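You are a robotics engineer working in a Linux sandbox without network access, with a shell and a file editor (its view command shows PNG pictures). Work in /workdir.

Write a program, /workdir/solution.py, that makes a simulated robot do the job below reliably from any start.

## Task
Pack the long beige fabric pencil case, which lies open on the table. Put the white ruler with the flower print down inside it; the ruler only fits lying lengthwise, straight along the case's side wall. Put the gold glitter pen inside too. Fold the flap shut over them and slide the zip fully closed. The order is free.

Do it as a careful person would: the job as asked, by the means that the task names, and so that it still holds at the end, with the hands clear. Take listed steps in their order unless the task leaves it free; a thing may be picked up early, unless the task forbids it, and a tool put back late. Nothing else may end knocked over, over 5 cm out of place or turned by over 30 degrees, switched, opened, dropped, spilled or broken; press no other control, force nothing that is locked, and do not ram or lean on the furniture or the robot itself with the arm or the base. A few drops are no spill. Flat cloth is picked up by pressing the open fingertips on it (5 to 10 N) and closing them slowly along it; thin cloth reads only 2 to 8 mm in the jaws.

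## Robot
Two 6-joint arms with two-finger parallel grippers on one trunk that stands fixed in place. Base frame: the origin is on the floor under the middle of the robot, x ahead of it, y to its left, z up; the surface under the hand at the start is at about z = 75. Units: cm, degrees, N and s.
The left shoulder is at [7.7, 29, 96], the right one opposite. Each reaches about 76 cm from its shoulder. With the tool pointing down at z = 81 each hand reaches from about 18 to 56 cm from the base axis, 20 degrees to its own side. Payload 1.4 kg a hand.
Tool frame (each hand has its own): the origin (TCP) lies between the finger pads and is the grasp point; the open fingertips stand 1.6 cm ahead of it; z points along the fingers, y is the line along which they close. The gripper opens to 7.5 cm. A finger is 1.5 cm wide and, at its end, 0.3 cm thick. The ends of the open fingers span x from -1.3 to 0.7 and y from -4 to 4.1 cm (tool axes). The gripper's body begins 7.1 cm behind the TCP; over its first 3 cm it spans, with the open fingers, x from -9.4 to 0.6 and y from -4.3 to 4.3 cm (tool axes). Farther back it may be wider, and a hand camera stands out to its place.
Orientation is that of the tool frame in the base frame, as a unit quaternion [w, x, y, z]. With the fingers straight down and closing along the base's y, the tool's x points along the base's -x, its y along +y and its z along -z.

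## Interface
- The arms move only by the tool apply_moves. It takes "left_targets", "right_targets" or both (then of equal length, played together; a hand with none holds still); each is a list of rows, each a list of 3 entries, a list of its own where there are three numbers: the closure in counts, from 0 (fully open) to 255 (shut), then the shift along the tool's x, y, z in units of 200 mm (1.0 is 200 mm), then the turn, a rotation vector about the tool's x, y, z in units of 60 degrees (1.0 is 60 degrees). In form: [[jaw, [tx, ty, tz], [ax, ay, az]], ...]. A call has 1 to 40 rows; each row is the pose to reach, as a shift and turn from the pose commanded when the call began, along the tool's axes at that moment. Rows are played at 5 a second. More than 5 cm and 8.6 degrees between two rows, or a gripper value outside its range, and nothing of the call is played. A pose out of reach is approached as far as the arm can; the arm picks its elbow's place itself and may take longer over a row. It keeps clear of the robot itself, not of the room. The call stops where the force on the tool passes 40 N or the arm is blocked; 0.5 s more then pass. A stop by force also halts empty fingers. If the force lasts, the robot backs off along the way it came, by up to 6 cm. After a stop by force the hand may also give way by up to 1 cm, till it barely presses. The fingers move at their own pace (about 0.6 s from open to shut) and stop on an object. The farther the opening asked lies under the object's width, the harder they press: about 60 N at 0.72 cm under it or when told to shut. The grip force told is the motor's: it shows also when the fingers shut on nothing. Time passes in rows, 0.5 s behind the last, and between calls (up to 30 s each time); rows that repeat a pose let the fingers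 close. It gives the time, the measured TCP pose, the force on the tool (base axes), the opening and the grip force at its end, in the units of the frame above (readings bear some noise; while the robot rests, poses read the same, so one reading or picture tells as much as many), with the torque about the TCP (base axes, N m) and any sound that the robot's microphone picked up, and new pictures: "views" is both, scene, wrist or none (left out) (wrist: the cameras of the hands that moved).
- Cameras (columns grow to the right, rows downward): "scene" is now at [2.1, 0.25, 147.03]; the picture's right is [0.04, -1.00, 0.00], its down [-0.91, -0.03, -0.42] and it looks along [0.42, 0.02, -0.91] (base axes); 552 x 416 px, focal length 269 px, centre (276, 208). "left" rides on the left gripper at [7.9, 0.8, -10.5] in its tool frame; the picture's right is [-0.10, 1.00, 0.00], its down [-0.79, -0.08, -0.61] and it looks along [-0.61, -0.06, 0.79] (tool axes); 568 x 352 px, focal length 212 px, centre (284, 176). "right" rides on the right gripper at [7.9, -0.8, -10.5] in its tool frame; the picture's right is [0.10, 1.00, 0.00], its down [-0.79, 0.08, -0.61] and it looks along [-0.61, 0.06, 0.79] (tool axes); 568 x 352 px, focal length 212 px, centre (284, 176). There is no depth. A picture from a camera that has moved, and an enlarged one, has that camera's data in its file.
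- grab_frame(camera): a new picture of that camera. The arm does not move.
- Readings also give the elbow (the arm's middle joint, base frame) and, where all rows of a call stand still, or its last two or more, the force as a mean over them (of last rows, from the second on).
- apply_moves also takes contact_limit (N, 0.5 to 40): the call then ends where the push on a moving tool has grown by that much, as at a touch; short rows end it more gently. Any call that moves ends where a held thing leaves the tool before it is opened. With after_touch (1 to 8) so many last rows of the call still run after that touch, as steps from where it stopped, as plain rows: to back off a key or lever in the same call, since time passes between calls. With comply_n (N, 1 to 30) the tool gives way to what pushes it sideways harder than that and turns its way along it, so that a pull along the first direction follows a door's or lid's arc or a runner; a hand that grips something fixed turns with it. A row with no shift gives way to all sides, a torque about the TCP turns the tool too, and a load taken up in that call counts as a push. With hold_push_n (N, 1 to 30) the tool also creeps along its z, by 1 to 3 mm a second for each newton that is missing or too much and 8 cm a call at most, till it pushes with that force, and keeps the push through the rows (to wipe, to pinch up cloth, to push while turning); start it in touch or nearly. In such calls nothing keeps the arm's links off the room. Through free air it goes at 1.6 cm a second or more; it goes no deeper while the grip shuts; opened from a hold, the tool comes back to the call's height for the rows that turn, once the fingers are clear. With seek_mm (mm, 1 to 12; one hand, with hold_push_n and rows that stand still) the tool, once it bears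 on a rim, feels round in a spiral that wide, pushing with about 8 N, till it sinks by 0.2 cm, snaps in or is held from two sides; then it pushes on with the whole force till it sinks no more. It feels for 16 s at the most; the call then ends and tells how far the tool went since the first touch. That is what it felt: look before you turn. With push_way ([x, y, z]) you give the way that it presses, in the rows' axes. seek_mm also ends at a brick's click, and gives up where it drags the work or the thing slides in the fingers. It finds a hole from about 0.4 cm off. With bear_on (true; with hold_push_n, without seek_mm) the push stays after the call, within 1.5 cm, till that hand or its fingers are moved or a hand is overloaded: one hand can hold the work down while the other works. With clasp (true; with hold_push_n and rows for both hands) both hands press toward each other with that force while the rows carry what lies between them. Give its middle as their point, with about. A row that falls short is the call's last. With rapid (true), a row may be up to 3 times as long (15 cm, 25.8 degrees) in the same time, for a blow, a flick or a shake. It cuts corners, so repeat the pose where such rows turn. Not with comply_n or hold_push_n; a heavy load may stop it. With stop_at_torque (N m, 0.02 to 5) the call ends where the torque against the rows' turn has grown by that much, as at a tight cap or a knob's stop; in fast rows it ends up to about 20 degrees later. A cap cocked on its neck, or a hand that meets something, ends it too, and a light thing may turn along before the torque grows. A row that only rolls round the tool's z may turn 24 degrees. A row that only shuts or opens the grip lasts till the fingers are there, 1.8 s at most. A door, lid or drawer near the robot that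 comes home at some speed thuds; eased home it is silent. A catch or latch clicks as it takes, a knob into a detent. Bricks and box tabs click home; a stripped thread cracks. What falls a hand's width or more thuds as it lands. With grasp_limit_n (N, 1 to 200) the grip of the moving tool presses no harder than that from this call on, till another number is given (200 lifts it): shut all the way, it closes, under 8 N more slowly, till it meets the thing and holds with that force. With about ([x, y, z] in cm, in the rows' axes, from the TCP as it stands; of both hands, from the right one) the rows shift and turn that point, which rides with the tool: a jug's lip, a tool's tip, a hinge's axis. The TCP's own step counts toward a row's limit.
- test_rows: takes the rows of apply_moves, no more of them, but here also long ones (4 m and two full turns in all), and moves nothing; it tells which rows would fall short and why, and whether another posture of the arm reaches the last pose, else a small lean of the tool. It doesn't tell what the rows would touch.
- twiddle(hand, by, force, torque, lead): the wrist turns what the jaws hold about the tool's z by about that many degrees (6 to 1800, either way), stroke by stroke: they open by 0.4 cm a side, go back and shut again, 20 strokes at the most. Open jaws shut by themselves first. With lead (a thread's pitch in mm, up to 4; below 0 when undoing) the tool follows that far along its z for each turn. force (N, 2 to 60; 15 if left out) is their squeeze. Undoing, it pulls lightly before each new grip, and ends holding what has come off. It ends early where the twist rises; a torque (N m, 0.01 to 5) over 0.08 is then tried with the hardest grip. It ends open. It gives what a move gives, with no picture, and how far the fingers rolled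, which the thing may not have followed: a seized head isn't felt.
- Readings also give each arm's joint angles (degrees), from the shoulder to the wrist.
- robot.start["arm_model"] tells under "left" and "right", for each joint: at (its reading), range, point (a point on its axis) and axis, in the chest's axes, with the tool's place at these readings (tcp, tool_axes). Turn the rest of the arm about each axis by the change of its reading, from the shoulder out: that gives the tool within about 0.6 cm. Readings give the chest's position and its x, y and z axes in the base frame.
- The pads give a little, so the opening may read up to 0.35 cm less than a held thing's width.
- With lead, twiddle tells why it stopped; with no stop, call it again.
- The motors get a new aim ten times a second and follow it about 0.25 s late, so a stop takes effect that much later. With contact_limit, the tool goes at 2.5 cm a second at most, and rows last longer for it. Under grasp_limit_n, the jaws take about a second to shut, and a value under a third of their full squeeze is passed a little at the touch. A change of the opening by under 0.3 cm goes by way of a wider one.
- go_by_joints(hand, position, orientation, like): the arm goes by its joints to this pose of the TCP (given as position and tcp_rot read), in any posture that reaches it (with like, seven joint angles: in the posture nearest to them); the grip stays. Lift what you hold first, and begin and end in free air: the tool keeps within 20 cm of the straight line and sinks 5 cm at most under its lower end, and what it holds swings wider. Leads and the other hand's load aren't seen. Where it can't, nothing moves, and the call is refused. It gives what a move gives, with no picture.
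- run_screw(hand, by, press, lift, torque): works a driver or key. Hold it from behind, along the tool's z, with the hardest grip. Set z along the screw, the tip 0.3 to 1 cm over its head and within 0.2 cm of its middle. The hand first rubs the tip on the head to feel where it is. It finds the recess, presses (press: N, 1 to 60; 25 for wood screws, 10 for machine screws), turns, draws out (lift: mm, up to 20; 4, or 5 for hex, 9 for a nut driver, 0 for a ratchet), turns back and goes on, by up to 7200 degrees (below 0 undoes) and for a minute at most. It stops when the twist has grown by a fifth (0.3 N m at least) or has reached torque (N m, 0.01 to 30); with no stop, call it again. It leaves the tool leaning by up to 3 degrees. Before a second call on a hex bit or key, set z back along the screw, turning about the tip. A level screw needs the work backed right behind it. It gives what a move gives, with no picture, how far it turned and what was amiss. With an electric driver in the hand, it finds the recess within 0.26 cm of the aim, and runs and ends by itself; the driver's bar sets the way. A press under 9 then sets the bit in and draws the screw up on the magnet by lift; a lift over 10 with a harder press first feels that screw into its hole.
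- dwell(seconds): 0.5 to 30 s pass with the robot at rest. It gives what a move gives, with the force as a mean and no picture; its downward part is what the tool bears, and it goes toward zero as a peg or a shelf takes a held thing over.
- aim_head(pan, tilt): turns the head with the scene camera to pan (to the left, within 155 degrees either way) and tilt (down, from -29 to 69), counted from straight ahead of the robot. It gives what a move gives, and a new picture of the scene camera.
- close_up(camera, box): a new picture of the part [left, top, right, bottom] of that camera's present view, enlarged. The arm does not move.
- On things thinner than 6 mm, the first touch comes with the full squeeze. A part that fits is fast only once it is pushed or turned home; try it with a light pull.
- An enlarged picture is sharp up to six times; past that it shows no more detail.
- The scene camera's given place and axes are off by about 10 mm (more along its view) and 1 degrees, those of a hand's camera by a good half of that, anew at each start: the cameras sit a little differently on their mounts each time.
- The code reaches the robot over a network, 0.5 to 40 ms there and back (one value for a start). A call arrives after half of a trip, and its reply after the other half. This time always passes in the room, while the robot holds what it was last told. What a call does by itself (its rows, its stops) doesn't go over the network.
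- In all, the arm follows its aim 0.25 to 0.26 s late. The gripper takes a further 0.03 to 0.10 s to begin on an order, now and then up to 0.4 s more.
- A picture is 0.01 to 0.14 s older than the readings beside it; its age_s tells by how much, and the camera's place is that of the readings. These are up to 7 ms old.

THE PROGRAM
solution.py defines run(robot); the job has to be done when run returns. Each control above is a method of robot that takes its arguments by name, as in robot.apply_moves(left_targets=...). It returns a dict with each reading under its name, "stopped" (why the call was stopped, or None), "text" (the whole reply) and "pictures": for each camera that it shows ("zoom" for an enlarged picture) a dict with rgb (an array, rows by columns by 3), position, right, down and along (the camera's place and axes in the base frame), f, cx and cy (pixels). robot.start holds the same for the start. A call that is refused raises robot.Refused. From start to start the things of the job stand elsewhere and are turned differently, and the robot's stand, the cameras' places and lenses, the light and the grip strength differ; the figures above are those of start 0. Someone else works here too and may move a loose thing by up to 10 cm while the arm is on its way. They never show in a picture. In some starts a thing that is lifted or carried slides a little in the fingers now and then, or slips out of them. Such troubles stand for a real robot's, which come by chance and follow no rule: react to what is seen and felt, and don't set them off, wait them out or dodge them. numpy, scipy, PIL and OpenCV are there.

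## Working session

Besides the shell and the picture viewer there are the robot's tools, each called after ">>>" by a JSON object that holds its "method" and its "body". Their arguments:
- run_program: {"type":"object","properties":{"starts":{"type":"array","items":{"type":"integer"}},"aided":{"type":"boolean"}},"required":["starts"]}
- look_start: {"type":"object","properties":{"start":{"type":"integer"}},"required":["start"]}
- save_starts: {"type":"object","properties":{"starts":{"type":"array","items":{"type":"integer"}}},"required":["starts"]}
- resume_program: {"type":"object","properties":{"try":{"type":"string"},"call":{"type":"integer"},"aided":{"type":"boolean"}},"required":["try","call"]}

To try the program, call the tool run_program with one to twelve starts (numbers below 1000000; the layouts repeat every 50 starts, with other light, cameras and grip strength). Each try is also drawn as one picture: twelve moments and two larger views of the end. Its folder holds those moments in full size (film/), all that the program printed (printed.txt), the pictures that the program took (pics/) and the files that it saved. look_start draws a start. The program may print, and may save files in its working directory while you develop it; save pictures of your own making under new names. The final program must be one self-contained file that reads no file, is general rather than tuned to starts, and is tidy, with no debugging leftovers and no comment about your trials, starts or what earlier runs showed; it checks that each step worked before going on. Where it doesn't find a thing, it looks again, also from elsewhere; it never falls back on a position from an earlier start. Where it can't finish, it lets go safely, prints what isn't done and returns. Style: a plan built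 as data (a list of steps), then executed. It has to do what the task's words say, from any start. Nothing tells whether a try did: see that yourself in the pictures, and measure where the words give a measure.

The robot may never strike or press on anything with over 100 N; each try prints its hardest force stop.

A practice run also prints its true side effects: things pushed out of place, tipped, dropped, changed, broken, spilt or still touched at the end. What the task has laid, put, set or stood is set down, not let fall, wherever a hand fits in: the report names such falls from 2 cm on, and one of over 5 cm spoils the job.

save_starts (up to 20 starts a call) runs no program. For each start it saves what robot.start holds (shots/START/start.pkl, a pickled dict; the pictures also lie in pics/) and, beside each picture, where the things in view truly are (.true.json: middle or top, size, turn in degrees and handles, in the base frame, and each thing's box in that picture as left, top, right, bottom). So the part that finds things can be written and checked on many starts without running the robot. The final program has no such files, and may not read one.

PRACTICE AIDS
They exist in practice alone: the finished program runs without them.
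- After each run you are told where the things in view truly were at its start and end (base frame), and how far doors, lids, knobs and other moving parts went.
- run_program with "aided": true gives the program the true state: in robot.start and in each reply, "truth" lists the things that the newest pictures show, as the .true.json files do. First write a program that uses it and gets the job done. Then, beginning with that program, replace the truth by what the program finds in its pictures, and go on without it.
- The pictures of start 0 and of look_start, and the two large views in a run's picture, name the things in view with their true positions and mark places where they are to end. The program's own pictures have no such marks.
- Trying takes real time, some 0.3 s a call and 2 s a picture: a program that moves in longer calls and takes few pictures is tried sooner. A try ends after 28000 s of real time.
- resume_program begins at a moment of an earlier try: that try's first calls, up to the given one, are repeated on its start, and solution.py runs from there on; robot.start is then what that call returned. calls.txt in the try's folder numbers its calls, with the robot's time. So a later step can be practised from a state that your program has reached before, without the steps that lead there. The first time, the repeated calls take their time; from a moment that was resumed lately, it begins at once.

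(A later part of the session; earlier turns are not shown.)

```bash
cd /workdir && sed -n 480,960p solution.py
```

```text
        """How high over the desk the lowest part of the hand and its load is in this pose."""
        parts = [self.HOUSING, fingers(self.gap)] + ([carry(self.held, CORNERS[self.load])] if self.load else [])
        return carry(pose, np.vstack(parts))[:, 2].min() - DESK

    def balls(self, pose):
        """Balls (x, y, z, radius) that enclose the hand and the forearm in this pose."""
        lower = carry(forearm(self.side, self.joints(pose)), np.outer([0, -6, -12, -18], UP))
        return np.r_[np.c_[carry(pose, self.BALLS[:, :3]), self.BALLS[:, 3]], np.c_[lower, np.full(4, 4.5)]]

    def send(self, commands, **options):
        """Plays the commanded poses as rows."""
        for first in range(0, len(commands), 40):
            part = commands[first:first + 40]
            steps = [inv(self.command) @ pose for pose in part]
            rows = [[self.jaw, (step[:3, 3] / 20).tolist(), (rotation_vector(step) / 60).tolist()] for step in steps]
            reply = self.job.reply = self.robot.apply_moves(**{self.side + '_targets': rows}, **options)
            self.command = part[-1]
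            if reply['stopped'] or 'out of reach' in reply['text']:
                for arm in self.job.arms if reply['stopped'] else [self]:
                    arm.forget_command()
                distance, angle = apart(self.read, commands[-1])
                if reply['stopped'] or distance > 2 or angle > 5:
                    self.goal, why = self.pose, reply['stopped'] or 'out of reach'
                    if 'left the tool' not in why:
                        self.balked.append(commands[-1])
                    raise Trouble(f'the {self.side} arm stopped short: {why}')

    def follow(self, path, free=True):
        """Follows the poses, leading each joint by its friction. In free air it learns what lag is left."""
        q, commands, last = self.angles, [], self.command
        for pose in path:
            before, q = q, self.joints(pose)
            self.slack = np.clip(self.slack + np.sign(q - before) * np.maximum(abs(q - before) - 0.06, 0) / 0.08, -1, 1)
            command = place(self.side, q + self.PLAY * self.slack + self.drift)
            commands += between(last, command, 4.8, 8.4)
            last = command
        self.goal = path[-1]
        self.send(commands)
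        if free:
            self.drift += np.clip(np.where(abs(self.slack) > 0.9, 0.6, 0.3) * (q - self.angles), -0.5, 0.5)

    def line(self, *poses, step=2.0, free=True):
        """Goes straight from pose to pose."""
        self.follow([p for a, b in zip((self.goal,) + poses, poses) for p in between(a, b, step, 3 * step)], free)

    def miss(self):
        """Where the fingertips are, from where they should be."""
        return carry(self.pose, [0, 0, TIP]) - carry(self.goal, [0, 0, TIP])

    def correct(self, within=0.12):
        """Corrects until the fingertips are this near to where they should be."""
        for _ in range(3):
            if norm(self.miss()) > within or apart(self.pose, self.goal)[1] > 4 * within:
                self.follow([self.goal])

    def settle(self, pose, within=0.12, step=2.0):
        self.line(pose, step=step)
        self.correct(within)

    def press(self, depth, limit):
        """Goes down, by the limit at most, until the command lies this deep under what the fingertips meet."""
        while self.miss()[2] < depth - 0.1 and limit > 0:
            step = min(depth - self.miss()[2], limit)
            self.line(shift(z=-step) @ self.goal, step=0.5, free=False)
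            limit -= step

    def push(self, force, move=(0, 0, 0)):
        """Pushes with this force on what the fingertips touch, while they move by so much and until the next move."""
        here = self.pose
        way = [self.strained(pose, force) for pose in between(here, shift(*move) @ here, 0.5, 1)]
        self.follow(between(here, self.strained(here, force), 1.5, 4) + way, free=False)
        self.goal = self.pose

    def travel(self, pose):
        """A long move: the joints turn evenly, the TCP keeps as straight as the reach allows, nothing swings low."""
        here, q0, q1 = self.pose, solve(self.side, self.pose), solve(self.side, pose)
        count = int(max(apart(here, pose)[0] / 3.5, abs(q1 - q0).max() / 6)) + 1

        def on_way(t, straightness):
            swung = place(self.side, q0 + t * (q1 - q0))
            bent = shift(*straightness * ((1 - t) * here + t * pose - swung)[:3, 3]) @ swung
            return shift(z=max((1 - t) * self.height(here) + t * self.height(pose) - self.height(bent), 0)) @ bent

        paths = [[on_way(t, straightness) for t in np.arange(1, count + 1) / count] for straightness in (1, 0.5, 0)]
        self.follow(max(paths, key=lambda path: min(40, *(solve(self.side, pose)[2] for pose in path))))

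    def park(self):
        """Goes out to its own side, clear of the desk, the other arm and the scene camera's view."""
        sign = SIDES[self.side]
        pose = shift(20, 50 * sign, 94) @ turn(z=45 * sign) @ hand(0, 0, 0)
        if apart(self.pose, pose)[0] > 5:
            self.aim_jaws(7.5)
            self.travel(pose)

    def aim_jaws(self, gap):
        """Sets the opening that the next move will ask for."""
        self.jaw = int(round(255 * (1 - min(gap, 7.5) / 7.5)))

    def grip(self, gap, force=None):
        """Sets the jaws to this opening; a force limits how hard they then press."""
        self.aim_jaws(gap)
        self.send([self.command] * 3, **({'grasp_limit_n': force} if force else {}))

    def picture(self):
        return self.robot.grab_frame(camera=self.side)['pictures'][self.side]

    def look(self, box=None):
        """The hand camera's view, or a close-up of it, with the gripper masked."""
        picture = self.robot.close_up(camera=self.side, box=box)['pictures']['zoom'] if box else self.picture()
        return hand_view(picture, self.pose, self.mount, self.gap)


# ---------------------------------------- finding the things

def best(ways):
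    """The way with the highest rating, which is its first entry."""
    return max(ways, key=lambda way: way[0])


def heading(pose):
    return np.degrees(np.arctan2(pose[1, 0], pose[0, 0]))


def level(pose):
    """The pose without its tilt."""
    return shift(*pose[:3, 3]) @ turn(z=heading(pose))


def is_propped(pose):
    """Tells whether a thing in this pose is off the desk, at least with one end."""
    return pose[2, 3] > DESK + 1


class Job:
    """What is known of the robot and of the things on the desk."""

    def __init__(self, robot):
        self.robot, self.reply = robot, robot.start
        self.arms = [Arm(self, side) for side in SIDES]
        self.loose = ['case', 'ruler', 'pen']
        self.places, self.shapes = {}, dict(SHAPES)
        self.home = None  # where the case lay before the hands touched it
        self.slider = None  # points between which the fingers last had the slider
        self.scene, self.scene_error = None, np.eye(4)

    def other(self, arm):
        return self.arms[1 - self.arms.index(arm)]


def box_around(view, points, margin, least):
    """The part of the picture around these points, for a close-up at least this many pixels wide."""
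    pixels, size = view.project(points), np.array(view.clear.shape[::-1])
    half = size * np.clip(max(np.ptp(pixels, axis=0) / size) * margin, least / size[0], 1) / 2
    middle = np.clip((pixels.min(0) + pixels.max(0)) / 2, half, size - half)
    return np.r_[middle - half, middle + half].astype(int).tolist()


def find_on_desk(job, view, name):
    """The thing's place in the scene camera's view, checked in a close-up, or None."""
    last, found = job.places.get(name), []
    yaws, flips = (np.arange(0, 360, 6), (0, 180)) if name == 'case' else (np.arange(0, 180, 4), (0,))
    if name == 'case' and last is not None:
        yaws, flips = heading(last) + np.arange(-60, 61, 6), (0,)
    for tone, shape in itertools.product((BRIGHT, WARM), job.shapes[name]):
        rough = [hit for y in (-30, 0, 30)
                 for hit in rough_places(view, tone, shape, shift(42, y, DESK), (20, 15), yaws, 3, 0.3)]
        for score, guess in sorted(rough, key=lambda hit: -hit[0])[:3]:
            box = box_around(view, carry(guess, CORNERS[name]), 1.6, 110)
            close = View(job.robot.close_up(camera='scene', box=box)['pictures']['zoom'])
            quality, pose = best(search(close, shape, guess @ turn(z=flip), [1, 1, 0.01, 0.01, 0.01, 4], 2)
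                                 for flip in flips)
            far = 0 if last is None else np.clip(apart(last, pose)[0] - 13, 0, 12)
            found.append((quality + score - far / 100, pose))
            if quality + score > 1.7:
                break
        if best(found)[0] > 1.5:
            break
    rating, pose = best(found)
    return pose if rating > 1.4 else None


def resting(case, pose):
    """The pose that the ruler takes if it is let down from this one onto the desk and the case."""
    flat = shift(*pose[:2, 3], DESK) @ turn(z=heading(pose))
    skin = carry(inv(flat) @ case, SKIN)
    under = np.vstack([skin[(abs(skin) < RULER.max(0))[:, :2].all(1)], RULER * [1, 1, 0]])
    slopes = np.mgrid[-0.6:0.6:41j, -0.3:0.3:7j].reshape(2, -1).T
    heights = (under[:, 2] - slopes @ under[:, :2].T).max(1) + 0.2 * norm(slopes, axis=1)
    tilt, roll = np.degrees(np.arctan(slopes[heights.argmin()]))
    return flat @ shift(z=heights.min()) @ turn(y=-tilt) @ turn(x=roll)


def ruler_fits(view, case, near):
    """Fits (quality, pose) of the ruler to white things near this place, as it would rest there.

    A fit straight along the case counts for less, since the case's own top can look alike.
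    """
    eye, margins = view.pose[:3, 3], prism(range(-7, 8), [(-1.25, 0.2), (1.25, 0.2)])
    middle = shift(*near[:2, 3], DESK)
    for _, flat in rough_places(view, BLUE, [RULER + 2.5 * UP], middle, (13, 13), range(0, 180, 4), 3):
        ray = flat[:3, 3] + 2.5 * UP - eye
        for height in DESK + np.array([0, 1.5, 2.5, 3.5, 4.5]):
            guess = frame(eye + ray * (height - eye[2]) / ray[2], flat[:3, :3])
            guess = resting(case, guess) if height > DESK else guess
            if abs(guess[2, 3] - height) < 0.9:
                quality, pose = refine(view, [RULER], guess, [1.5, 1, 0.25, 4, 2, 4])
                red, _, blue = np.median(sample(view.soft, view.project(carry(pose, margins))), 0)
                if blue > 0.85 * red:
                    yield quality - 0.2 * (abs(carry(inv(case) @ pose, margins)[:, 1]) < 4).all(), pose


def find_at_case(job, places):
    """If the ruler may have landed on the case at one of these places, its pose as a hand's camera shows it."""
    case = job.places['case']
    axes = [carry(inv(case) @ pose, prism(range(-8, 9, 2), [(0, 0)])) for pose in places]
    near = [pose for pose, axis in zip(places, axes) if (abs(axis[:, :2] - [1.5, -0.8]) < [14, 7]).all(1).any()]
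    for arm in job.arms if near else []:
        with contextlib.suppress(Trouble):
            arm.travel(viewpoints(arm, shift(*near[0][:2, 3], DESK + 2), 1)[0])
            view = arm.look()
            arm.park()
            quality, pose = max(ruler_fits(view, case, near[0]), key=lambda found: found[0], default=(0, case))
            if quality > 0.75:
                return pose if is_propped(pose) else level(pose)
    return None


def lost_over_slot(job, name):
    """Tells whether the thing was last known to be right over the case's opening."""
    if name == 'case' or name not in job.places:
        return False
    return (abs((inv(job.places['case']) @ job.places[name])[:2, 3] - [0, -1]) < 3).all()


def survey(job):
    """Finds the loose things with the scene camera, turning the head if one is missing."""
    for arm in job.arms:
        arm.park()
    found, last = {}, dict(job.places)
    for pan, tilt in ((0, 62), (25, 55), (-25, 55)):
        view = View(job.robot.aim_head(pan=pan, tilt=tilt)['pictures']['scene'])
        job.scene = job.scene if pan else view
        for arm in job.arms:
            view.hide_balls(arm.balls(arm.pose))
        for name in job.loose:
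            if found.get(name) is None:
                found[name] = find_on_desk(job, view, name)
            if found[name] is not None:
                view.hide(carry(found[name], CORNERS[name]), 1)
                job.places[name] = job.scene_error @ found[name]
        if all(found[name] is not None for name in job.loose):
            break
    if job.home is not None and 'ruler' in job.loose:
        pose = find_at_case(job, [job.places['ruler'], last['ruler']])
        if pose is not None:
            found['ruler'] = job.places['ruler'] = pose
    for name in [name for name in job.loose if found[name] is None]:
        require(lost_over_slot(job, name), f'the {name} is not seen on the desk')
        print(f'The {name} fell at the opening of the case and is not on the desk: it is taken to be inside.')
        job.loose.remove(name)


def viewpoints(arm, case, count=5):
    """Poses that show the arm the whole case, with joint angles as unlike as can be."""
    poses = [shift(*case[:3, 3]) @ turn(x, y) @ turn(z=z) @ hand(-3.5, 0, 14.5)
             for x in range(-45, 46, 15) for y in range(-45, 46, 15) for z in range(0, 360, 30) if np.hypot(x, y) < 55]
    poses = [pose for pose in poses if arm.height(pose) > 9.5 and arm.ease([pose]) > 10]
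    require(poses, f'the {arm.side} hand can get no view of the case')
    angles = np.array([arm.joints(pose) for pose in poses]) * [1, 1, 1, 1, 1, 0.5]
    chosen = [int(np.argmin([pose[2, 2] for pose in poses]))]
    while len(chosen) < count:
        chosen.append(int(norm(angles[:, None] - angles[chosen], axis=2).min(1).argmax()))
    return [poses[k] for k in sorted(chosen, key=lambda k: angles[k, 5])]


def calibrate(job):
    """Measures the hand cameras' places and the joints' offsets from views of the case, and the case's place."""
    shots = []
    for arm in job.arms:
        for pose in viewpoints(arm, job.places['case']):
            arm.travel(pose)
            shots.append((arm, arm.angles, arm.picture()))
        arm.park()
        arm.mount, quality = find_mount(arm.side, [picture for owner, _, picture in shots if owner is arm])
        require(quality > 0.6, f'the {arm.side} camera does not show its fingers')

    def sightings(case, offsets, spread, span):
        for arm, angles, picture in shots:
            k = job.arms.index(arm)
            tool = place(arm.side, angles + offsets[k])
            quality, pose = search(hand_view(picture, tool, arm.mount, 7.5), OPEN_CASE, case, spread, span)
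            yield quality, k, angles, inv(tool) @ pose

    def misses(x):
        case = guess @ shift(*x[12:14]) @ turn(z=x[14])
        for quality, k, angles, seen in found:
            miss = shift(z=-2) @ inv(case) @ place(job.arms[k].side, angles + x[6 * k:6 * k + 6]) @ seen @ shift(z=2)
            trust = np.clip(5 * quality - 3.5, 0.05, 1)
            yield trust * np.r_[miss[:3, 3] / 0.2, rotation_vector(miss) / [1.2, 0.7, 0.4]]

    ends = [job.places['case'] @ turn(z=z) for z in (0, 180)]
    found, guess = max(((list(sightings(case, np.zeros((2, 6)), [2, 2, 1, 3, 3, 4], 5)), case) for case in ends),
                       key=lambda pair: sum(sighting[0] for sighting in pair[0]))
    prior = np.r_[np.tile([0.8, 1.8, 2.0, 2.3, 1.2, 2.0], 2), 1.5, 1.5, 2.0]
    for again in (True, False):
        x = least_squares(lambda x: np.r_[np.ravel(list(misses(x))), x / prior], np.zeros(15), loss='soft_l1').x
        case, offsets = guess @ shift(*x[12:14]) @ turn(z=x[14]), x[:12].reshape(2, 6)
        if again:
            found = list(sightings(case, offsets, [0.5, 0.5, 0.5, 2, 2, 1.5], 0.6))
    require(np.median([sighting[0] for sighting in found]) > 0.8 and np.median(np.abs(list(misses(x)))) < 1.5,
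            'the views of the case do not agree')
    job.scene_error = shift(*case[:3, 3] - guess[:3, 3])
    job.places = {name: job.scene_error @ pose for name, pose in job.places.items()} | {'case': case}
    job.home = case
    for arm, own in zip(job.arms, offsets):
        arm.offsets = own
        arm.goal = arm.pose


def sight(job, arm, name, span=3.0):
    """Takes the thing's place from the hand's camera. Returns the view and the first of its shapes that fits."""
    view = arm.look()
    if arm.load:
        view.hide(carry(arm.pose @ arm.held, CORNERS[arm.load]), 8)
    view.hide_balls(job.other(arm).balls(job.other(arm).pose))
    propped = name == 'ruler' and is_propped(job.places[name])
    spread = [1, 1, 0.4, 5, 2, 3] if propped else [1, 1, 0.25, 0.7, 0.7, 3]
    fits = [(*search(view, shape, job.places[name], spread, span), shape) for shape in job.shapes[name]]
    quality, pose, shape = next(found for found in fits if found[0] > best(fits)[0] - 0.18)
    require(quality > 0.7, f'the {name} is not where it was')
    job.places[name] = pose if propped else level(pose)
    return view, shape


def measure_load(arm, viewer, spread):
    """Measures, with the viewer's camera, how the thing lies in the arm's hand."""
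    view = viewer.look()
    if viewer is not arm:
        view.hide(carry(arm.pose, fingers(arm.gap)))
    quality, pose = refine(view, SHAPES[arm.load][0], arm.pose @ arm.held, spread, 20)
    require(quality > 0.6, f'the {arm.load} is not seen in the hand')
    arm.held = inv(arm.pose) @ pose


# ---------------------------------------- picking up and carrying

CARRY_HEIGHT = 7.0
PITCHES = (-10, 0, 10, 20, 30)
Grasp = collections.namedtuple('Grasp', 'along opening width force')
GRASPS = {'ruler': Grasp(0.0, 4.7, 3.0, 18), 'pen': Grasp(-4.5, 3.5, 1.0, 25)}
CASE_BOX, RING_BOX = np.array([[(-9.2, -4.0, -1.0), (9.2, 2.4, 4.8)], [(9.2, -1.9, -1.0), (12.8, 2.1, 3.8)]])


def clearance(job, pose, gap):
    """How far a hand in this pose, with its jaws at this gap, stays from the case, its open flap and its ring."""
    local = carry(inv(job.places['case']) @ pose, np.vstack([fingers(gap), Arm.HOUSING]))
    return min(norm(local - np.clip(local, *box), axis=1).min() for box in (CASE_BOX, RING_BOX))


def clear_of_ring(job, name):
    """The shift along the case that takes the thing out from under the key ring, if it lies there."""
    case, free = job.places['case'], RING_BOX[1, 0] + 1.8
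    footprint = np.mgrid[-1:1:17j, -1:1:3j, 0:1].reshape(3, -1).T * CORNERS[name].max(0)
    x, y, z = carry(inv(case) @ job.places[name], footprint).T
    return shift(*case[:3, 0] * (free - x[(x > 8) & (abs(y) < 3) & (z < 1.5)].min(initial=free)))


def room_around(job, name, pose):
    """How far a thing in this pose is from the other things, seen from above."""
    def axis(pose):
        return carry(pose, np.outer(np.linspace(-8, 8, 9), [1, 0, 0]))[:, :2]

    return min(cdist(axis(pose), axis(job.places[other])).min() for other in job.loose if other != name)


def rate_pick(job, arm, name, lying, along, pitch):
    """How well the arm can grip a thing that lies so, or 2 cm farther off, at this point along it, with this pitch."""
    poses = [lying @ hand(along - back, 0, z, pitch) for back, z in ((0, 0), (0, -1), (2, 4), (3, 10))]
    outward = poses[0][:3, 3] - arm_root(arm.side)
    ease = min(arm.ease(poses), max(arm.ease([shift(*2 * outward / norm(outward)) @ poses[0]]), -40))
    room, above = (clearance(job, shift(z=z) @ poses[0], GRASPS[name].opening) for z in (0, 1.5 * is_propped(lying)))
    return ease - abs(pitch) / 2 - 6 * max(1.5 - room, 0) if above > 0.15 else -np.inf


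def pick(job, arm, name, flip, along, pitch):
    """Grips the thing across its width with the fingertips on the desk, and lifts it."""
    grasp = GRASPS[name]
    job.places[name] = job.places[name] @ turn(z=flip)

    def above(z, back=0):
        return job.places[name] @ hand(along - back, 0, z, pitch)

    arm.aim_jaws(7.5)
    arm.travel(above(10, 3))
    sight(job, arm, name, 5)
    hover = (3.5, 2) if clearance(job, above(3.5, 2), 7.5) > 1.5 else (6.5, 1)
    arm.settle(above(*hover))
    sight(job, arm, name)
    require(apart(arm.goal, above(*hover))[0] < 1.5, f'the {name} has moved')
    arm.grip(grasp.opening)
    arm.settle(above(1.5))
    arm.line(above(-0.4), step=0.6, free=False)
    arm.press(0.7, 0.4 if is_propped(job.places[name]) else 1.5)
    arm.grip(0, grasp.force)
    require(abs(arm.gap - grasp.width) < 0.4, f'the fingers missed the {name}')
    arm.load, arm.held, arm.width = name, inv(hand(along, 0, 0, pitch)), arm.gap
    low, high = (clear_of_ring(job, name) @ above(z) for z in (1.1, CARRY_HEIGHT))
    arm.follow(between(arm.goal, above(1.1), 0.7, 5) + between(above(1.1), low, 1, 5) + between(low, high, 2, 5))
    require(arm.holds, f'the {name} slipped out')


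def pick_anyhow(job, name):
    """Picks the thing up wherever it is best gripped; by its very end only as a last resort. Returns the arm."""
    end = CORNERS[name][:, 0].max() - 0.9
    costs = {0: 0, -3: 3, 3: 3, -5.5: 5.5, 5.5: 5.5, -end: 40, end: 40}
    rating, arm, *way = best((rate_pick(job, arm, name, job.places[name] @ turn(z=flip), along, pitch) - costs[along],
                              arm, flip, along, pitch)
                             for arm, flip, along, pitch in itertools.product(job.arms, (0, 180), costs, PITCHES))
    require(rating > -np.inf, f'the {name} is out of reach')
    pick(job, arm, name, *way)
    return arm


def clutter(job, spot, eye=None):
    """How much the desk's colours stand out at and around a thing in this spot: under it, or behind it for the eye."""
    points = carry(spot, np.mgrid[-10:11, -4:5, 0:1].reshape(3, -1).T)
    if eye is not None:
        points = eye + (points - eye) * (eye[2] - DESK) / np.maximum(eye[2] - points[:, 2:], 0.1)
    colours = sample(job.scene.soft, job.scene.project(carry(inv(job.scene_error), points)))
    return abs(colours - np.median(colours, 0)).max(1)


def set_down(job, arm, rate=lambda spot: 0):
    """Lays what the hand holds on a bare part of the desk."""
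    name = arm.load

    def rated(spot, lean):
        pose = spot @ turn(x=lean) @ inv(arm.held)
        pose = shift(z=-arm.height(pose)) @ pose
        ease = arm.ease([pose, shift(z=CARRY_HEIGHT) @ pose])
        if ease < 0 or clearance(job, pose, arm.gap) < 1:
            return -np.inf, spot, pose
        return ease + rate(spot) - clutter(job, spot).max() / 3 - apart(pose, arm.pose)[0] / 4, spot, pose

    lean = min((0, 65, -65), key=lambda lean: (turn(x=lean) @ inv(arm.held))[2, 2])
    spots = [shift(x, y, DESK) @ turn(z=z)
             for x in range(34, 47, 4) for y in range(-28, 29, 4) for z in range(0, 360, 30)]
    rating, spot, pose = best(rated(spot, lean) for spot in spots if room_around(job, name, spot) > 9)
    require(rating > -np.inf, f'there is no place to lay the {name}')
    arm.travel(shift(z=CARRY_HEIGHT) @ pose)
    arm.line(shift(z=0.5) @ pose)
    arm.press(0.4, 2.5)
    arm.load, job.places[name] = None, spot
    arm.grip(arm.gap + 1.5)
    arm.line(shift(z=CARRY_HEIGHT + 2) @ pose)
    arm.park()


def choose_way(job, name, puts):
    """The best of the puts (rating, arm, pitch, ...), with the end to pick the thing by.

    Where the thing rests on the case, or none goes well with the way it lies, it is first laid where one does.
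    """
    def rated(lying):
        return best((put[0] + rate_pick(job, put[1], name, lying @ turn(z=flip), GRASPS[name].along, put[2])
                     - abs(heading(lying @ turn(z=flip))) / 30, flip, put) for put in puts for flip in (0, 180))

    puts = [put for put in puts if put[0] > -np.inf]
    require(puts, 'the case is out of reach')
    if is_propped(job.places[name]) or rated(job.places[name])[0] < -15:
        set_down(job, pick_anyhow(job, name), lambda spot: rated(spot)[0])
    rating, flip, put = rated(job.places[name])
    return flip, *put[1:]


def on_edge(giver):
    """From the ruler's frame to one whose z runs across its face toward the hand that takes it from the giver."""
    return shift(z=0.1) @ turn(x=90 * SIDES[giver.side])


def face_grip(pitch):
```

```bash
cd /workdir && sed -n 960,1406p solution.py
```

```text
def face_grip(pitch):
    """The grip on the faces of the ruler on edge, just under its upper edge."""
    return hand(-4, 0, 0.35, pitch)


def meeting_place(job, giver, gives, taker, takes):
    """Where both hands, gripping so, can hold the ruler: near where it lies, and over the bare desk."""
    def rated(pose):
        near = norm(pose[:2, 3] - job.places['ruler'][:2, 3]) / 3 + 3 * max(9 - room_around(job, 'ruler', pose), 0)
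        grips = [(giver, [pose @ gives, pose @ gives @ shift(x=1, z=-9)]),
                 (taker, [pose @ takes, pose @ takes @ shift(z=-8)])]
        if min(carry(poses[0], arm.HOUSING)[:, 2].min() for arm, poses in grips) < DESK + 6.5:
            return -np.inf, pose
        behind = clutter(job, pose, (grips[0][1][1] @ giver.mount)[:3, 3]).mean()
        return min(arm.ease(poses) for arm, poses in grips) - near - behind / 4, pose

    rating, pose = best(rated(shift(x, y, DESK + z) @ turn(z=yaw) @ turn(y=-tilt) @ turn(x=-roll * SIDES[giver.side]))
                        for z in (8.5, 12) for x in (42, 37, 47) for y in range(-30, 31, 6) for yaw in (0, -20, 20)
                        for tilt in (0, -15, 15) for roll in (45, 33, 57))
    require(rating > -np.inf, 'the hands can not meet')
    return pose


def take_ruler(job, giver, flip, pitch, taker_pitch):
    """Picks the ruler up by its edges and passes it to the other hand, which grips its faces."""
    taker, takes = job.other(giver), on_edge(giver) @ face_grip(taker_pitch)
    meeting = meeting_place(job, giver, hand(0, 0, 0, pitch), taker, takes)
    waiting, sign = meeting @ takes @ shift(z=-8), SIDES[taker.side]
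    waiting[1, 3] = sign * max(sign * waiting[1, 3], sign * job.places['ruler'][1, 3] + 24, sign * meeting[1, 3] + 18)
    taker.aim_jaws(2.5)
    if taker.ease([waiting]) > 0:
        taker.travel(waiting)
    pick(job, giver, 'ruler', flip, 0, pitch)
    giver.travel(meeting @ inv(giver.held))
    measure_load(giver, giver, [1, 0.03, 0.2, 0.3, 4, 0.3])
    taker.travel(giver.pose @ giver.held @ takes @ shift(z=-8))
    require(giver.holds, 'the ruler slipped out')
    grip = giver.pose @ giver.held @ takes
    taker.settle(grip @ shift(z=-2.5), 0.3)
    taker.settle(grip, step=1.0)
    taker.grip(0.9)
    with contextlib.suppress(Trouble):
        taker.grip(0, 25)
    if taker.gap > 0.3:
        taker.grip(0)
    require(0.05 < taker.gap < 0.3, 'the second hand missed the ruler')
    taker.load, taker.held, taker.width = 'ruler', inv(takes), taker.gap
    giver.load = None
    giver.grip(6)
    giver.aim_jaws(7.5)
    giver.line(giver.goal @ shift(z=-4), giver.goal @ shift(x=1, z=-9))
    measure_load(taker, giver, [1, 0.6, 0.3, 1, 1, 4])
    giver.park()
    return taker


# ---------------------------------------- packing

# Leans for going into the opening, each with its cost.
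RULER_ROLLS = ((-18, 0), (-10, 2), (-28, 5), (10, 2))
PEN_ROLLS = ((-20, 0), (-10, 3), (-28, 3), (0, 7), (10, 12))


def slot(case, roll, flip):
    """The middle of the case's opening, leaning by the roll."""
    return case @ shift(0, -0.97, 3.5) @ turn(x=-roll) @ turn(z=flip)


def ruler_path(case, roll, flip):
    """Poses of the ruler on edge: one end dips in and slides home, the other follows, and it goes down."""
    floor = -3.05 / np.cos(np.radians(roll))
    corners = ((-7.2, 5.0, 10), (-7.2, 1.5, 10), (-7.2, -0.9, 10), (-8.45, -0.9, 10), (-8.5, -0.9, 0), (-8.3, floor, 0))
    return [slot(case, roll, flip) @ shift(x, 0, z) @ turn(y=-tilt) @ shift(8.2, 0, 1.55) for x, z, tilt in corners]


def pen_path(case, roll, flip):
    """Poses of the pen, gripped near its high end: the low end dips in, slides home and goes down to the floor."""
    corners = ((-5.0, 7.5), (-5.0, 3.8), (-5.0, 1.3), (-3.4, 1.0), (-3.4, -0.1))
    return [slot(case, roll, flip) @ shift(x, 0, z) @ turn(y=11) @ shift(4.5, 0, -0.55) for x, z in corners]


def put_in(job, arm, path, gaps, lean):
    """Brings the load along the path into the case and sets the jaws to the gaps; they come out along the lean."""
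    name = arm.load
    arm.travel(path()[0])
    sight(job, arm, 'case')
    high, over, *way, down = path()
    arm.settle(over, 0.2)
    for poses in (way, [down]):
        require(arm.holds, f'the {name} slipped out')
        arm.line(*poses, step=0.7, free=False)
        require(arm.miss()[2] < 0.7, f'the {name} does not go in')
    for gap in gaps:
        arm.grip(gap)
    require(abs(arm.gap - arm.width) > 0.12, f'the {name} stays between the fingers')
    arm.load = None
    job.loose.remove(name)
    out = slot(job.places['case'], lean, 0)[:3, 2]
    arm.line(shift(*3 * out) @ arm.goal, step=0.6, free=False)
    arm.line(high)
    arm.park()


def pack_ruler(job):
    """Puts the ruler into the case on its edge, leaning so that it lies down on its print where the arms allow."""
    def puts(giver):
        for (roll, cost), flip, pitch in itertools.product(RULER_ROLLS, (0, 180), (15, 5, 25, 35)):
            poses = [pose @ face_grip(pitch) for pose in ruler_path(job.places['case'], roll, flip)]
            print_up = SIDES[giver.side] * np.cos(np.radians(flip)) * roll < 0
            yield job.other(giver).ease(poses) - cost - abs(pitch - 15) / 3 - 30 * print_up, roll, flip, pitch

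    def path():
        return [pose @ inv(taker.held @ on_edge(giver)) for pose in ruler_path(job.places['case'], roll, flip)]

    if 'ruler' not in job.loose:
        return
    chosen = {giver: best(puts(giver)) for giver in job.arms}
    ways = [(rating, giver, pitch, *put) for giver, (rating, *put) in chosen.items() for pitch in PITCHES]
    end, giver, pitch, roll, flip, taker_pitch = choose_way(job, 'ruler', ways)
    taker = take_ruler(job, giver, end, pitch, taker_pitch)
    put_in(job, taker, path, [0.65], np.sign(roll) * max(abs(roll), 23))


def pack_pen(job):
    """Lowers the pen into the case, one end first."""
    def puts(arm, pitch):
        for (roll, cost), flip in itertools.product(PEN_ROLLS, (0, 180)):
            poses = [pose @ hand(along, 0, 0, pitch) for pose in pen_path(job.places['case'], roll, flip)]
            yield arm.ease(poses) - cost, arm, pitch, roll, flip

    def path():
        return [pose @ inv(arm.held) for pose in pen_path(job.places['case'], roll, flip)]

    if 'pen' not in job.loose:
        return
    along = GRASPS['pen'].along
    ways = [best(puts(arm, pitch)) for arm in job.arms for pitch in PITCHES]
    end, arm, pitch, roll, flip = choose_way(job, 'pen', ways)
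    pick(job, arm, 'pen', end, along, pitch)
    put_in(job, arm, path, [1.5, 0.35], roll)


# ---------------------------------------- the flap and the zip

NIB = [0.45, 0, TIP]  # the fingertips' foremost point, in the tool's frame
ZIP_OPEN, ZIP_SHUT = -7.45, 8.55  # the slider's middle along the case
STRETCHES = [(-3.0, 0), (0.5, 25), (3.5, 25), (ZIP_SHUT + 0.4, 50)]  # where a draw may end, each with its merit
PRESS, HOLD, DRAW, TUG = np.array([(0, 0, -8), (0, 0, -13), (2.5, 0, 0), (6, 0, 0)])  # forces in the case's axes
# Stances of a hand over a spot of the case, each after its cost.
UPRIGHT = [(abs(pitch) / 2 + abs(lean), turn(x=lean) @ turn(z=flip) @ hand(NIB[0], 0, 0, pitch))
           for flip in (0, 180) for pitch in range(-30, 41, 10) for lean in range(-24, 25, 8)]
LEANING = [((x * x + y * y) / 200, turn(x, y) @ turn(z=z) @ hand(0, 0, 0))
           for x in range(-56, 57, 14) for y in range(-56, 57, 14) for z in range(0, 360, 20) if np.hypot(x, y) < 60]


class Station:
    """A hand, and a way to hold it, for work with some force at some spots on the case."""

    def __init__(self, job, arm, cost, stance, spots, force):
        self.job, self.arm, self.stance = job, arm, stance
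        self.poses = [self.at(*spot) for spot in spots]
        self.rating = arm.ease(self.poses) - cost
        if self.rating > -np.inf:
            pose, force = self.poses[-1], job.places['case'][:3, :3] @ force
            _, excess = arm.give(pose, force)
            self.rating = min(self.rating, arm.ease([arm.strained(pose, force)]) - cost) - 18 * (excess - 1)

    def at(self, x, y, z):
        """The tool's pose that puts the lowest point of its fingertips at this spot of the case."""
        return self.job.places['case'] @ shift(x, y, z) @ self.stance

    def spot(self):
        """Where on the case the fingertips are."""
        return carry(inv(self.job.places['case']) @ self.arm.pose, NIB)

    def go_over(self, x, y):
        """Brings the open hand over this spot and looks at the case. Returns the view and the case's shape."""
        self.arm.aim_jaws(7.5)
        self.arm.travel(self.at(x, y, 8.5))
        return sight(self.job, self.arm, 'case', 2)

    def touch(self, gap, way, depth=0.5):
        """Brings the fingertips, this far apart, along the way to the case's top, until they touch it."""
        self.arm.grip(gap, 30)
        self.arm.settle(self.at(*way[0]))
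        self.arm.line(*(self.at(*spot) for spot in way[1:]), step=0.5, free=False)
        self.arm.press(depth, depth + 0.7)
        require(self.spot()[2] > 2.7, 'the fingers found no top to the case')

    def push(self, force, along=0):
        """Pushes with this force, given in the case's axes, and moves so far along the case."""
        axes = self.job.places['case'][:3, :3]
        self.arm.push(axes @ force, along * axes[:, 0])

    def bears(self):
        """Tells whether the fingertips press on the case's top."""
        return self.arm.reading('ft_force')[2] > 4 and 2.3 < self.spot()[2] < 4.7

    def rise(self):
        self.arm.line(shift(z=DESK + 9 - self.arm.goal[2, 3]) @ self.arm.goal, step=1.0, free=False)


def stations(job, arms, stances, spots, force):
    """The stations that reach all these spots, and can push with the force at the last one."""
    every = (Station(job, arm, cost, stance, spots, force) for arm in arms for cost, stance in stances
             if carry(stance, Arm.HOUSING)[:, 2].min() > 0.5)
    return [station for station in every if station.rating > -np.inf]


def covered(view, case):
    """Tells whether the case's opening looks like the fabric on the other side of the zip."""
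    band = prism(np.arange(-6, 6.1, 0.5), [(y, 3.95) for y in (0.8, 1.0, 1.2, 1.4)])
    fabric, opening = (np.log(sample(view.soft, view.project(carry(case, band * [1, y, 1]))) + 12) for y in (1, -1))
    return np.median(abs(fabric - opening).mean(1)) < 0.25


def fold_flap(job):
    """Sweeps the flap up by closing the fingers round the case, then presses it down."""
    found = stations(job, job.arms, UPRIGHT, [(0, -1, 1.2), (0, -1, 8.5), (0, -1, 4)], PRESS)
    require(found, 'the case is out of reach')
    station = max(found, key=lambda station: station.rating)
    arm, at = station.arm, station.at
    job.other(arm).park()
    station.go_over(0, -0.9)
    arm.settle(at(0, -0.9, 5.5))
    arm.line(at(0, -0.9, 1.5), step=1.0)
    for gap, y in ((6.8, -0.7), (6.1, -0.45), (5.4, -0.2), (5.4, 0)):
        arm.aim_jaws(gap)
        arm.line(at(0, y, 1.5), free=False)
    arm.grip(0, 10)
    arm.grip(6.5)
    arm.line(at(0, 0, 6), step=1.0)
    station.go_over(0, -0.9)
    station.touch(0, [(0, -1.7, 6), (0, -1.5, 4.6), (0, -0.8, 3.7)])
    station.push(PRESS)
    pressed = station.bears()
    station.rise()
    view, shape = station.go_over(0, -0.9)
    require(pressed and (shape is SHUT_CASE or covered(view, job.places['case'])), 'the flap is not shut')
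    job.shapes['case'] = [SHUT_CASE]


def side_views(job):
    """Hands, with poses in which their cameras show the whole zip aslant from its side; the best come first."""
    case, views = job.places['case'], {}
    for arm, (cost, stance) in itertools.product(job.arms, LEANING):
        pose = case @ shift(z=4) @ stance @ shift(x=-1.5, z=-7.5)
        eye = (inv(case) @ pose @ arm.mount)[:3, 3] - [0, 0, 4]
        ends = carry(inv(pose @ arm.mount) @ case, [(-9.5, 0, 4.5), (9.5, 0, 4.5)])
        in_view = (abs(ends[:, :2] / ends[:, 2:] + [0, 0.45]) < [1.15, 0.27]).all()
        slant = np.degrees(np.arctan2(eye[1], eye[2]))
        if in_view and abs(abs(slant) - 43) < 10 and arm.height(pose) > 7.5:
            rating = arm.ease([pose]) - abs(abs(slant) - 43) - abs(eye[0] - 2) - apart(arm.pose, pose)[0] / 8
            views.setdefault((arm, slant > 0), []).append((rating, arm, pose))
    ranked = sorted(map(best, views.values()), key=lambda view: -view[0])
    return [(arm, pose) for rating, arm, pose in ranked if rating > -np.inf]


def slider_signs(view, case, xs):
    """How much the slider's tab stands out from the fabric, by its ends and its grey, if its middle is at these xs."""
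    eye = carry(inv(case), view.pose[:3, 3]) - [0, 0, 4]

    def colours(xs):
        points = prism(xs, [(-eye[1] / eye[2] * up, 4.65) for up in np.arange(-0.3, 0.35, 0.1)])
        return np.log(sample(view.soft, view.project(carry(case, points.reshape(len(xs), -1, 3)))) + 12)

    rear, front = (gaussian_filter(colours(xs + end), (2.8, 0, 0), order=(1, 0, 0)) for end in (-0.72, 0.72))
    overhangs = xs + 0.72 + (xs - eye[0]) * 0.65 / eye[2] > 8.8
    ends = np.where(overhangs, 0.3 * (rear * rear).mean((1, 2)), -(rear * front).mean((1, 2)))
    warmth = gaussian_filter(colours(xs - 0.35) @ [1, 0, -1], (4, 0))
    return np.sqrt(np.sqrt(np.maximum(ends, 0)) * np.maximum(np.median(warmth, 0) - warmth, 0).mean(1))


def find_slider(job):
    """Where along the case the slider is. It looks from one side after the other until there is little doubt."""
    xs, signs, views = np.arange(-7.8, 8.8, 0.05), 0, side_views(job)
    require(views, 'neither hand can get a view of the zip')
    for arm, pose in views:
        job.other(arm).park()
        arm.aim_jaws(7.5)
        arm.travel(pose)
        view, _ = sight(job, arm, 'case', 5)
        case = job.places['case']
        view = arm.look(box_around(view, carry(case, prism((-9.5, 9.5), [(0, 4), (0, 5)])), 1.05, 95))
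        expected = [ZIP_OPEN] if job.slider is None else carry(inv(case), job.slider)[:, 0]
        surprise = abs(xs - np.clip(xs, min(expected), max(expected)))
        signs = signs + slider_signs(view, case, xs) * (1 + 1.5 * np.exp(-(surprise / 1.5) ** 2))
        x = xs[signs.argmax()]
        lead = signs.max() / (signs[abs(xs - x) > 1.8].max() + 0.005)
        if lead > 2.5:
            break
    require(lead > (1 if surprise[signs.argmax()] < 1 else 1.5), 'the slider is not seen')
    return x


def plan_stretch(job, start):
    """A station that draws the slider on from the start, and how far; and one that holds the case down, and where."""
    def drawers(arm, end):
        spots = [(start, 0, 8.5), (end, 0, 8.5), (start, 0, 4), (end + 0.5, 0, 4)]
        for station in stations(job, [arm], UPRIGHT, spots, TUG if end > ZIP_SHUT else DRAW):
            coming = [shift(-3, 9 * SIDES[arm.side], 2) @ pose for pose in station.poses[:2]]
            yield station, np.vstack([arm.balls(pose) for pose in station.poses + coming])

    def holders(arm, x):
        found = stations(job, [arm], LEANING, [(x, 0, 8.5), (x, 0, 3.5)], HOLD)
        return [(station, x, arm.balls(station.at(x, 0, 4))) for station in found]

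    ways = []
    for arm in job.arms:
        holds = [hold for x in (-7.6, -4.5, 7.6) for hold in holders(job.other(arm), x)]
        for end, merit in STRETCHES:
            for (drawer, a), (holder, x, b) in itertools.product(drawers(arm, end), holds):
                if end > min(start + 1.5, ZIP_SHUT) and not start - 4 < x < end + 4:
                    room = (cdist(a[:, :3], b[:, :3]) - a[:, 3:] - b[:, 3]).min()
                    if room > 0.5:
                        rating = merit + drawer.rating + 0.7 * holder.rating + 10 * min(room, 2.5)
                        ways.append((rating, drawer, end, holder, x))
    require(ways, 'the zip is out of reach')
    return best(ways)[1:]


def draw_slider(job, start):
    """One hand holds the case down; the other pinches the slider and draws it on. Tells if that was to its stop."""
    drawer, end, holder, hold = plan_stretch(job, start)
    arm = drawer.arm
    arm.park()
    holder.go_over(hold, 0)
    holder.touch(0, [(hold, 0, 5.3), (hold, 0, 3.7)])
    holder.push(HOLD)
    drawer.go_over(min(start + 4, end) if drawer.stance[0, 0] > 0 else start, 0)
    slant = abs(drawer.stance[2, 1])
    drawer.touch(2.0, [(start, 0, 5.3), (start, 0, 3.7)], 0.45 + slant)
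    arm.settle(shift(z=arm.miss()[2] + 0.13 - slant) @ arm.goal, 0.07)
    try:
        arm.grip(0)
    except Trouble:
        holder.push(HOLD)
    require(0.2 < arm.gap < 0.8, 'the fingers missed the slider')
    offset = drawer.spot()[0] - start
    stages = [(DRAW, x) for x in np.linspace(start, end, int((end - start) / 3) + 2)[1:]]
    for force, x in stages + [(TUG, end)] * (end > ZIP_SHUT):
        require(holder.bears(), 'the case is not held down')
        slider = drawer.spot() - [offset, 0, 0]
        step = np.clip(x - slider[0], 0, 3.5)
        job.slider = carry(job.places['case'], [slider, slider + [step, 0, 0]])
        drawer.push(force, step)
        require(arm.gap > 0.2, 'the slider slipped out')
        job.slider = carry(job.places['case'], [drawer.spot() - [offset, 0, 0]])
    drawer.push(DRAW / 3)
    arm.grip(2.2)
    for station in (drawer, holder):
        station.rise()
        station.arm.park()
    return end > ZIP_SHUT


def close_zip(job):
    """Closes the zip stretch by stretch, until the slider has been drawn against its stop and is seen there."""
    x = find_slider(job)
    while True:
        start, stopped = x, draw_slider(job, x)
        x = find_slider(job)
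        require(x > min(start + 1, ZIP_SHUT - 0.9), 'the slider has not moved on')
        if stopped and (x > ZIP_SHUT - 0.45 or x < start + 0.2):
            return


def put_back(job):
    """Looks whether the work has pushed the case away from its place, and if so lifts it back there."""
    for _ in range(3):
        distance, angle = apart(job.places['case'], job.home)
        if distance < 3 and angle < 15:
            return
        found = stations(job, job.arms, [(cost, stance) for cost, stance in UPRIGHT if abs(stance[2, 1]) < 0.2],
                         [(0, 0, 8.5), (0, 0, 1.0)], PRESS / 8)
        require(found, 'the case is out of reach')
        station = max(found, key=lambda way: way.rating + way.arm.ease([job.home @ shift(z=2) @ way.stance]))
        arm, home = station.arm, job.home @ shift(z=1) @ station.stance
        job.other(arm).park()
        station.go_over(0, 0)
        arm.settle(station.at(0, 0, 5.5))
        arm.line(station.at(0, 0, 1), step=1.0)
        arm.grip(0, 10)
        require(arm.gap > 4, 'the fingers missed the case')
        arm.line(station.at(0, 0, 2), shift(z=1) @ home, shift(z=-0.3) @ home, step=1.0, free=False)
        arm.grip(7.5)
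        station.rise()
        job.places['case'] = job.home
        station.go_over(0, 0)
    raise Trouble('the case is out of its place')


# ---------------------------------------- the plan

def clear_hands(job):
    """Lays down what the hands still hold, and takes them away from the things."""
    job.reply = job.robot.dwell(seconds=0.5)
    for arm in job.arms:
        if arm.load and not arm.holds:
            job.places[arm.load], arm.load = arm.pose @ arm.held, None
    for arm in sorted(job.arms, key=lambda arm: arm.load is not None):
        with contextlib.suppress(Trouble):
            if arm.height(arm.pose) < 13:
                if not arm.load:
                    arm.grip(arm.gap + 0.7)
                arm.goal = arm.pose
                arm.line(arm.goal @ shift(z=-5), step=1.0, free=False)
        with contextlib.suppress(Trouble):
            arm.line(shift(z=max(CARRY_HEIGHT - arm.height(arm.goal), 0)) @ arm.goal)
        if arm.load:
            set_down(job, arm)
        arm.park()


# What each step is for, the step, and how many tries it gets.
PLAN = [('find the case, the ruler and the pen', survey, 3),
        ('measure the arms against the case', calibrate, 4),
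        ('put the ruler into the case', pack_ruler, 25),
        ('put the pen into the case', pack_pen, 15),
        ('fold the flap shut', fold_flap, 4),
        ('close the zip', close_zip, 16),
        ('leave the case in its place', put_back, 3),
        ('take the hands away', clear_hands, 3)]


def attempt(job, task, step, tries):
    """Does a step; after a trouble it clears the hands, looks at the desk anew and tries again."""
    for count in range(tries):
        try:
            if count:
                clear_hands(job)
                survey(job)
            step(job)
            return True
        except (Trouble, job.robot.Refused) as trouble:
            print(f'Trying to {task}: {trouble}')
    return False


def run(robot):
    job = Job(robot)
    for index, (task, step, tries) in enumerate(PLAN):
        if not attempt(job, task, step, tries):
            attempt(job, *PLAN[-1])
            print('Not done:', '; '.join(task for task, _, _ in PLAN[index:-1]))
            return
    print('The ruler and the pen are in the case, and its zip is closed.')
```

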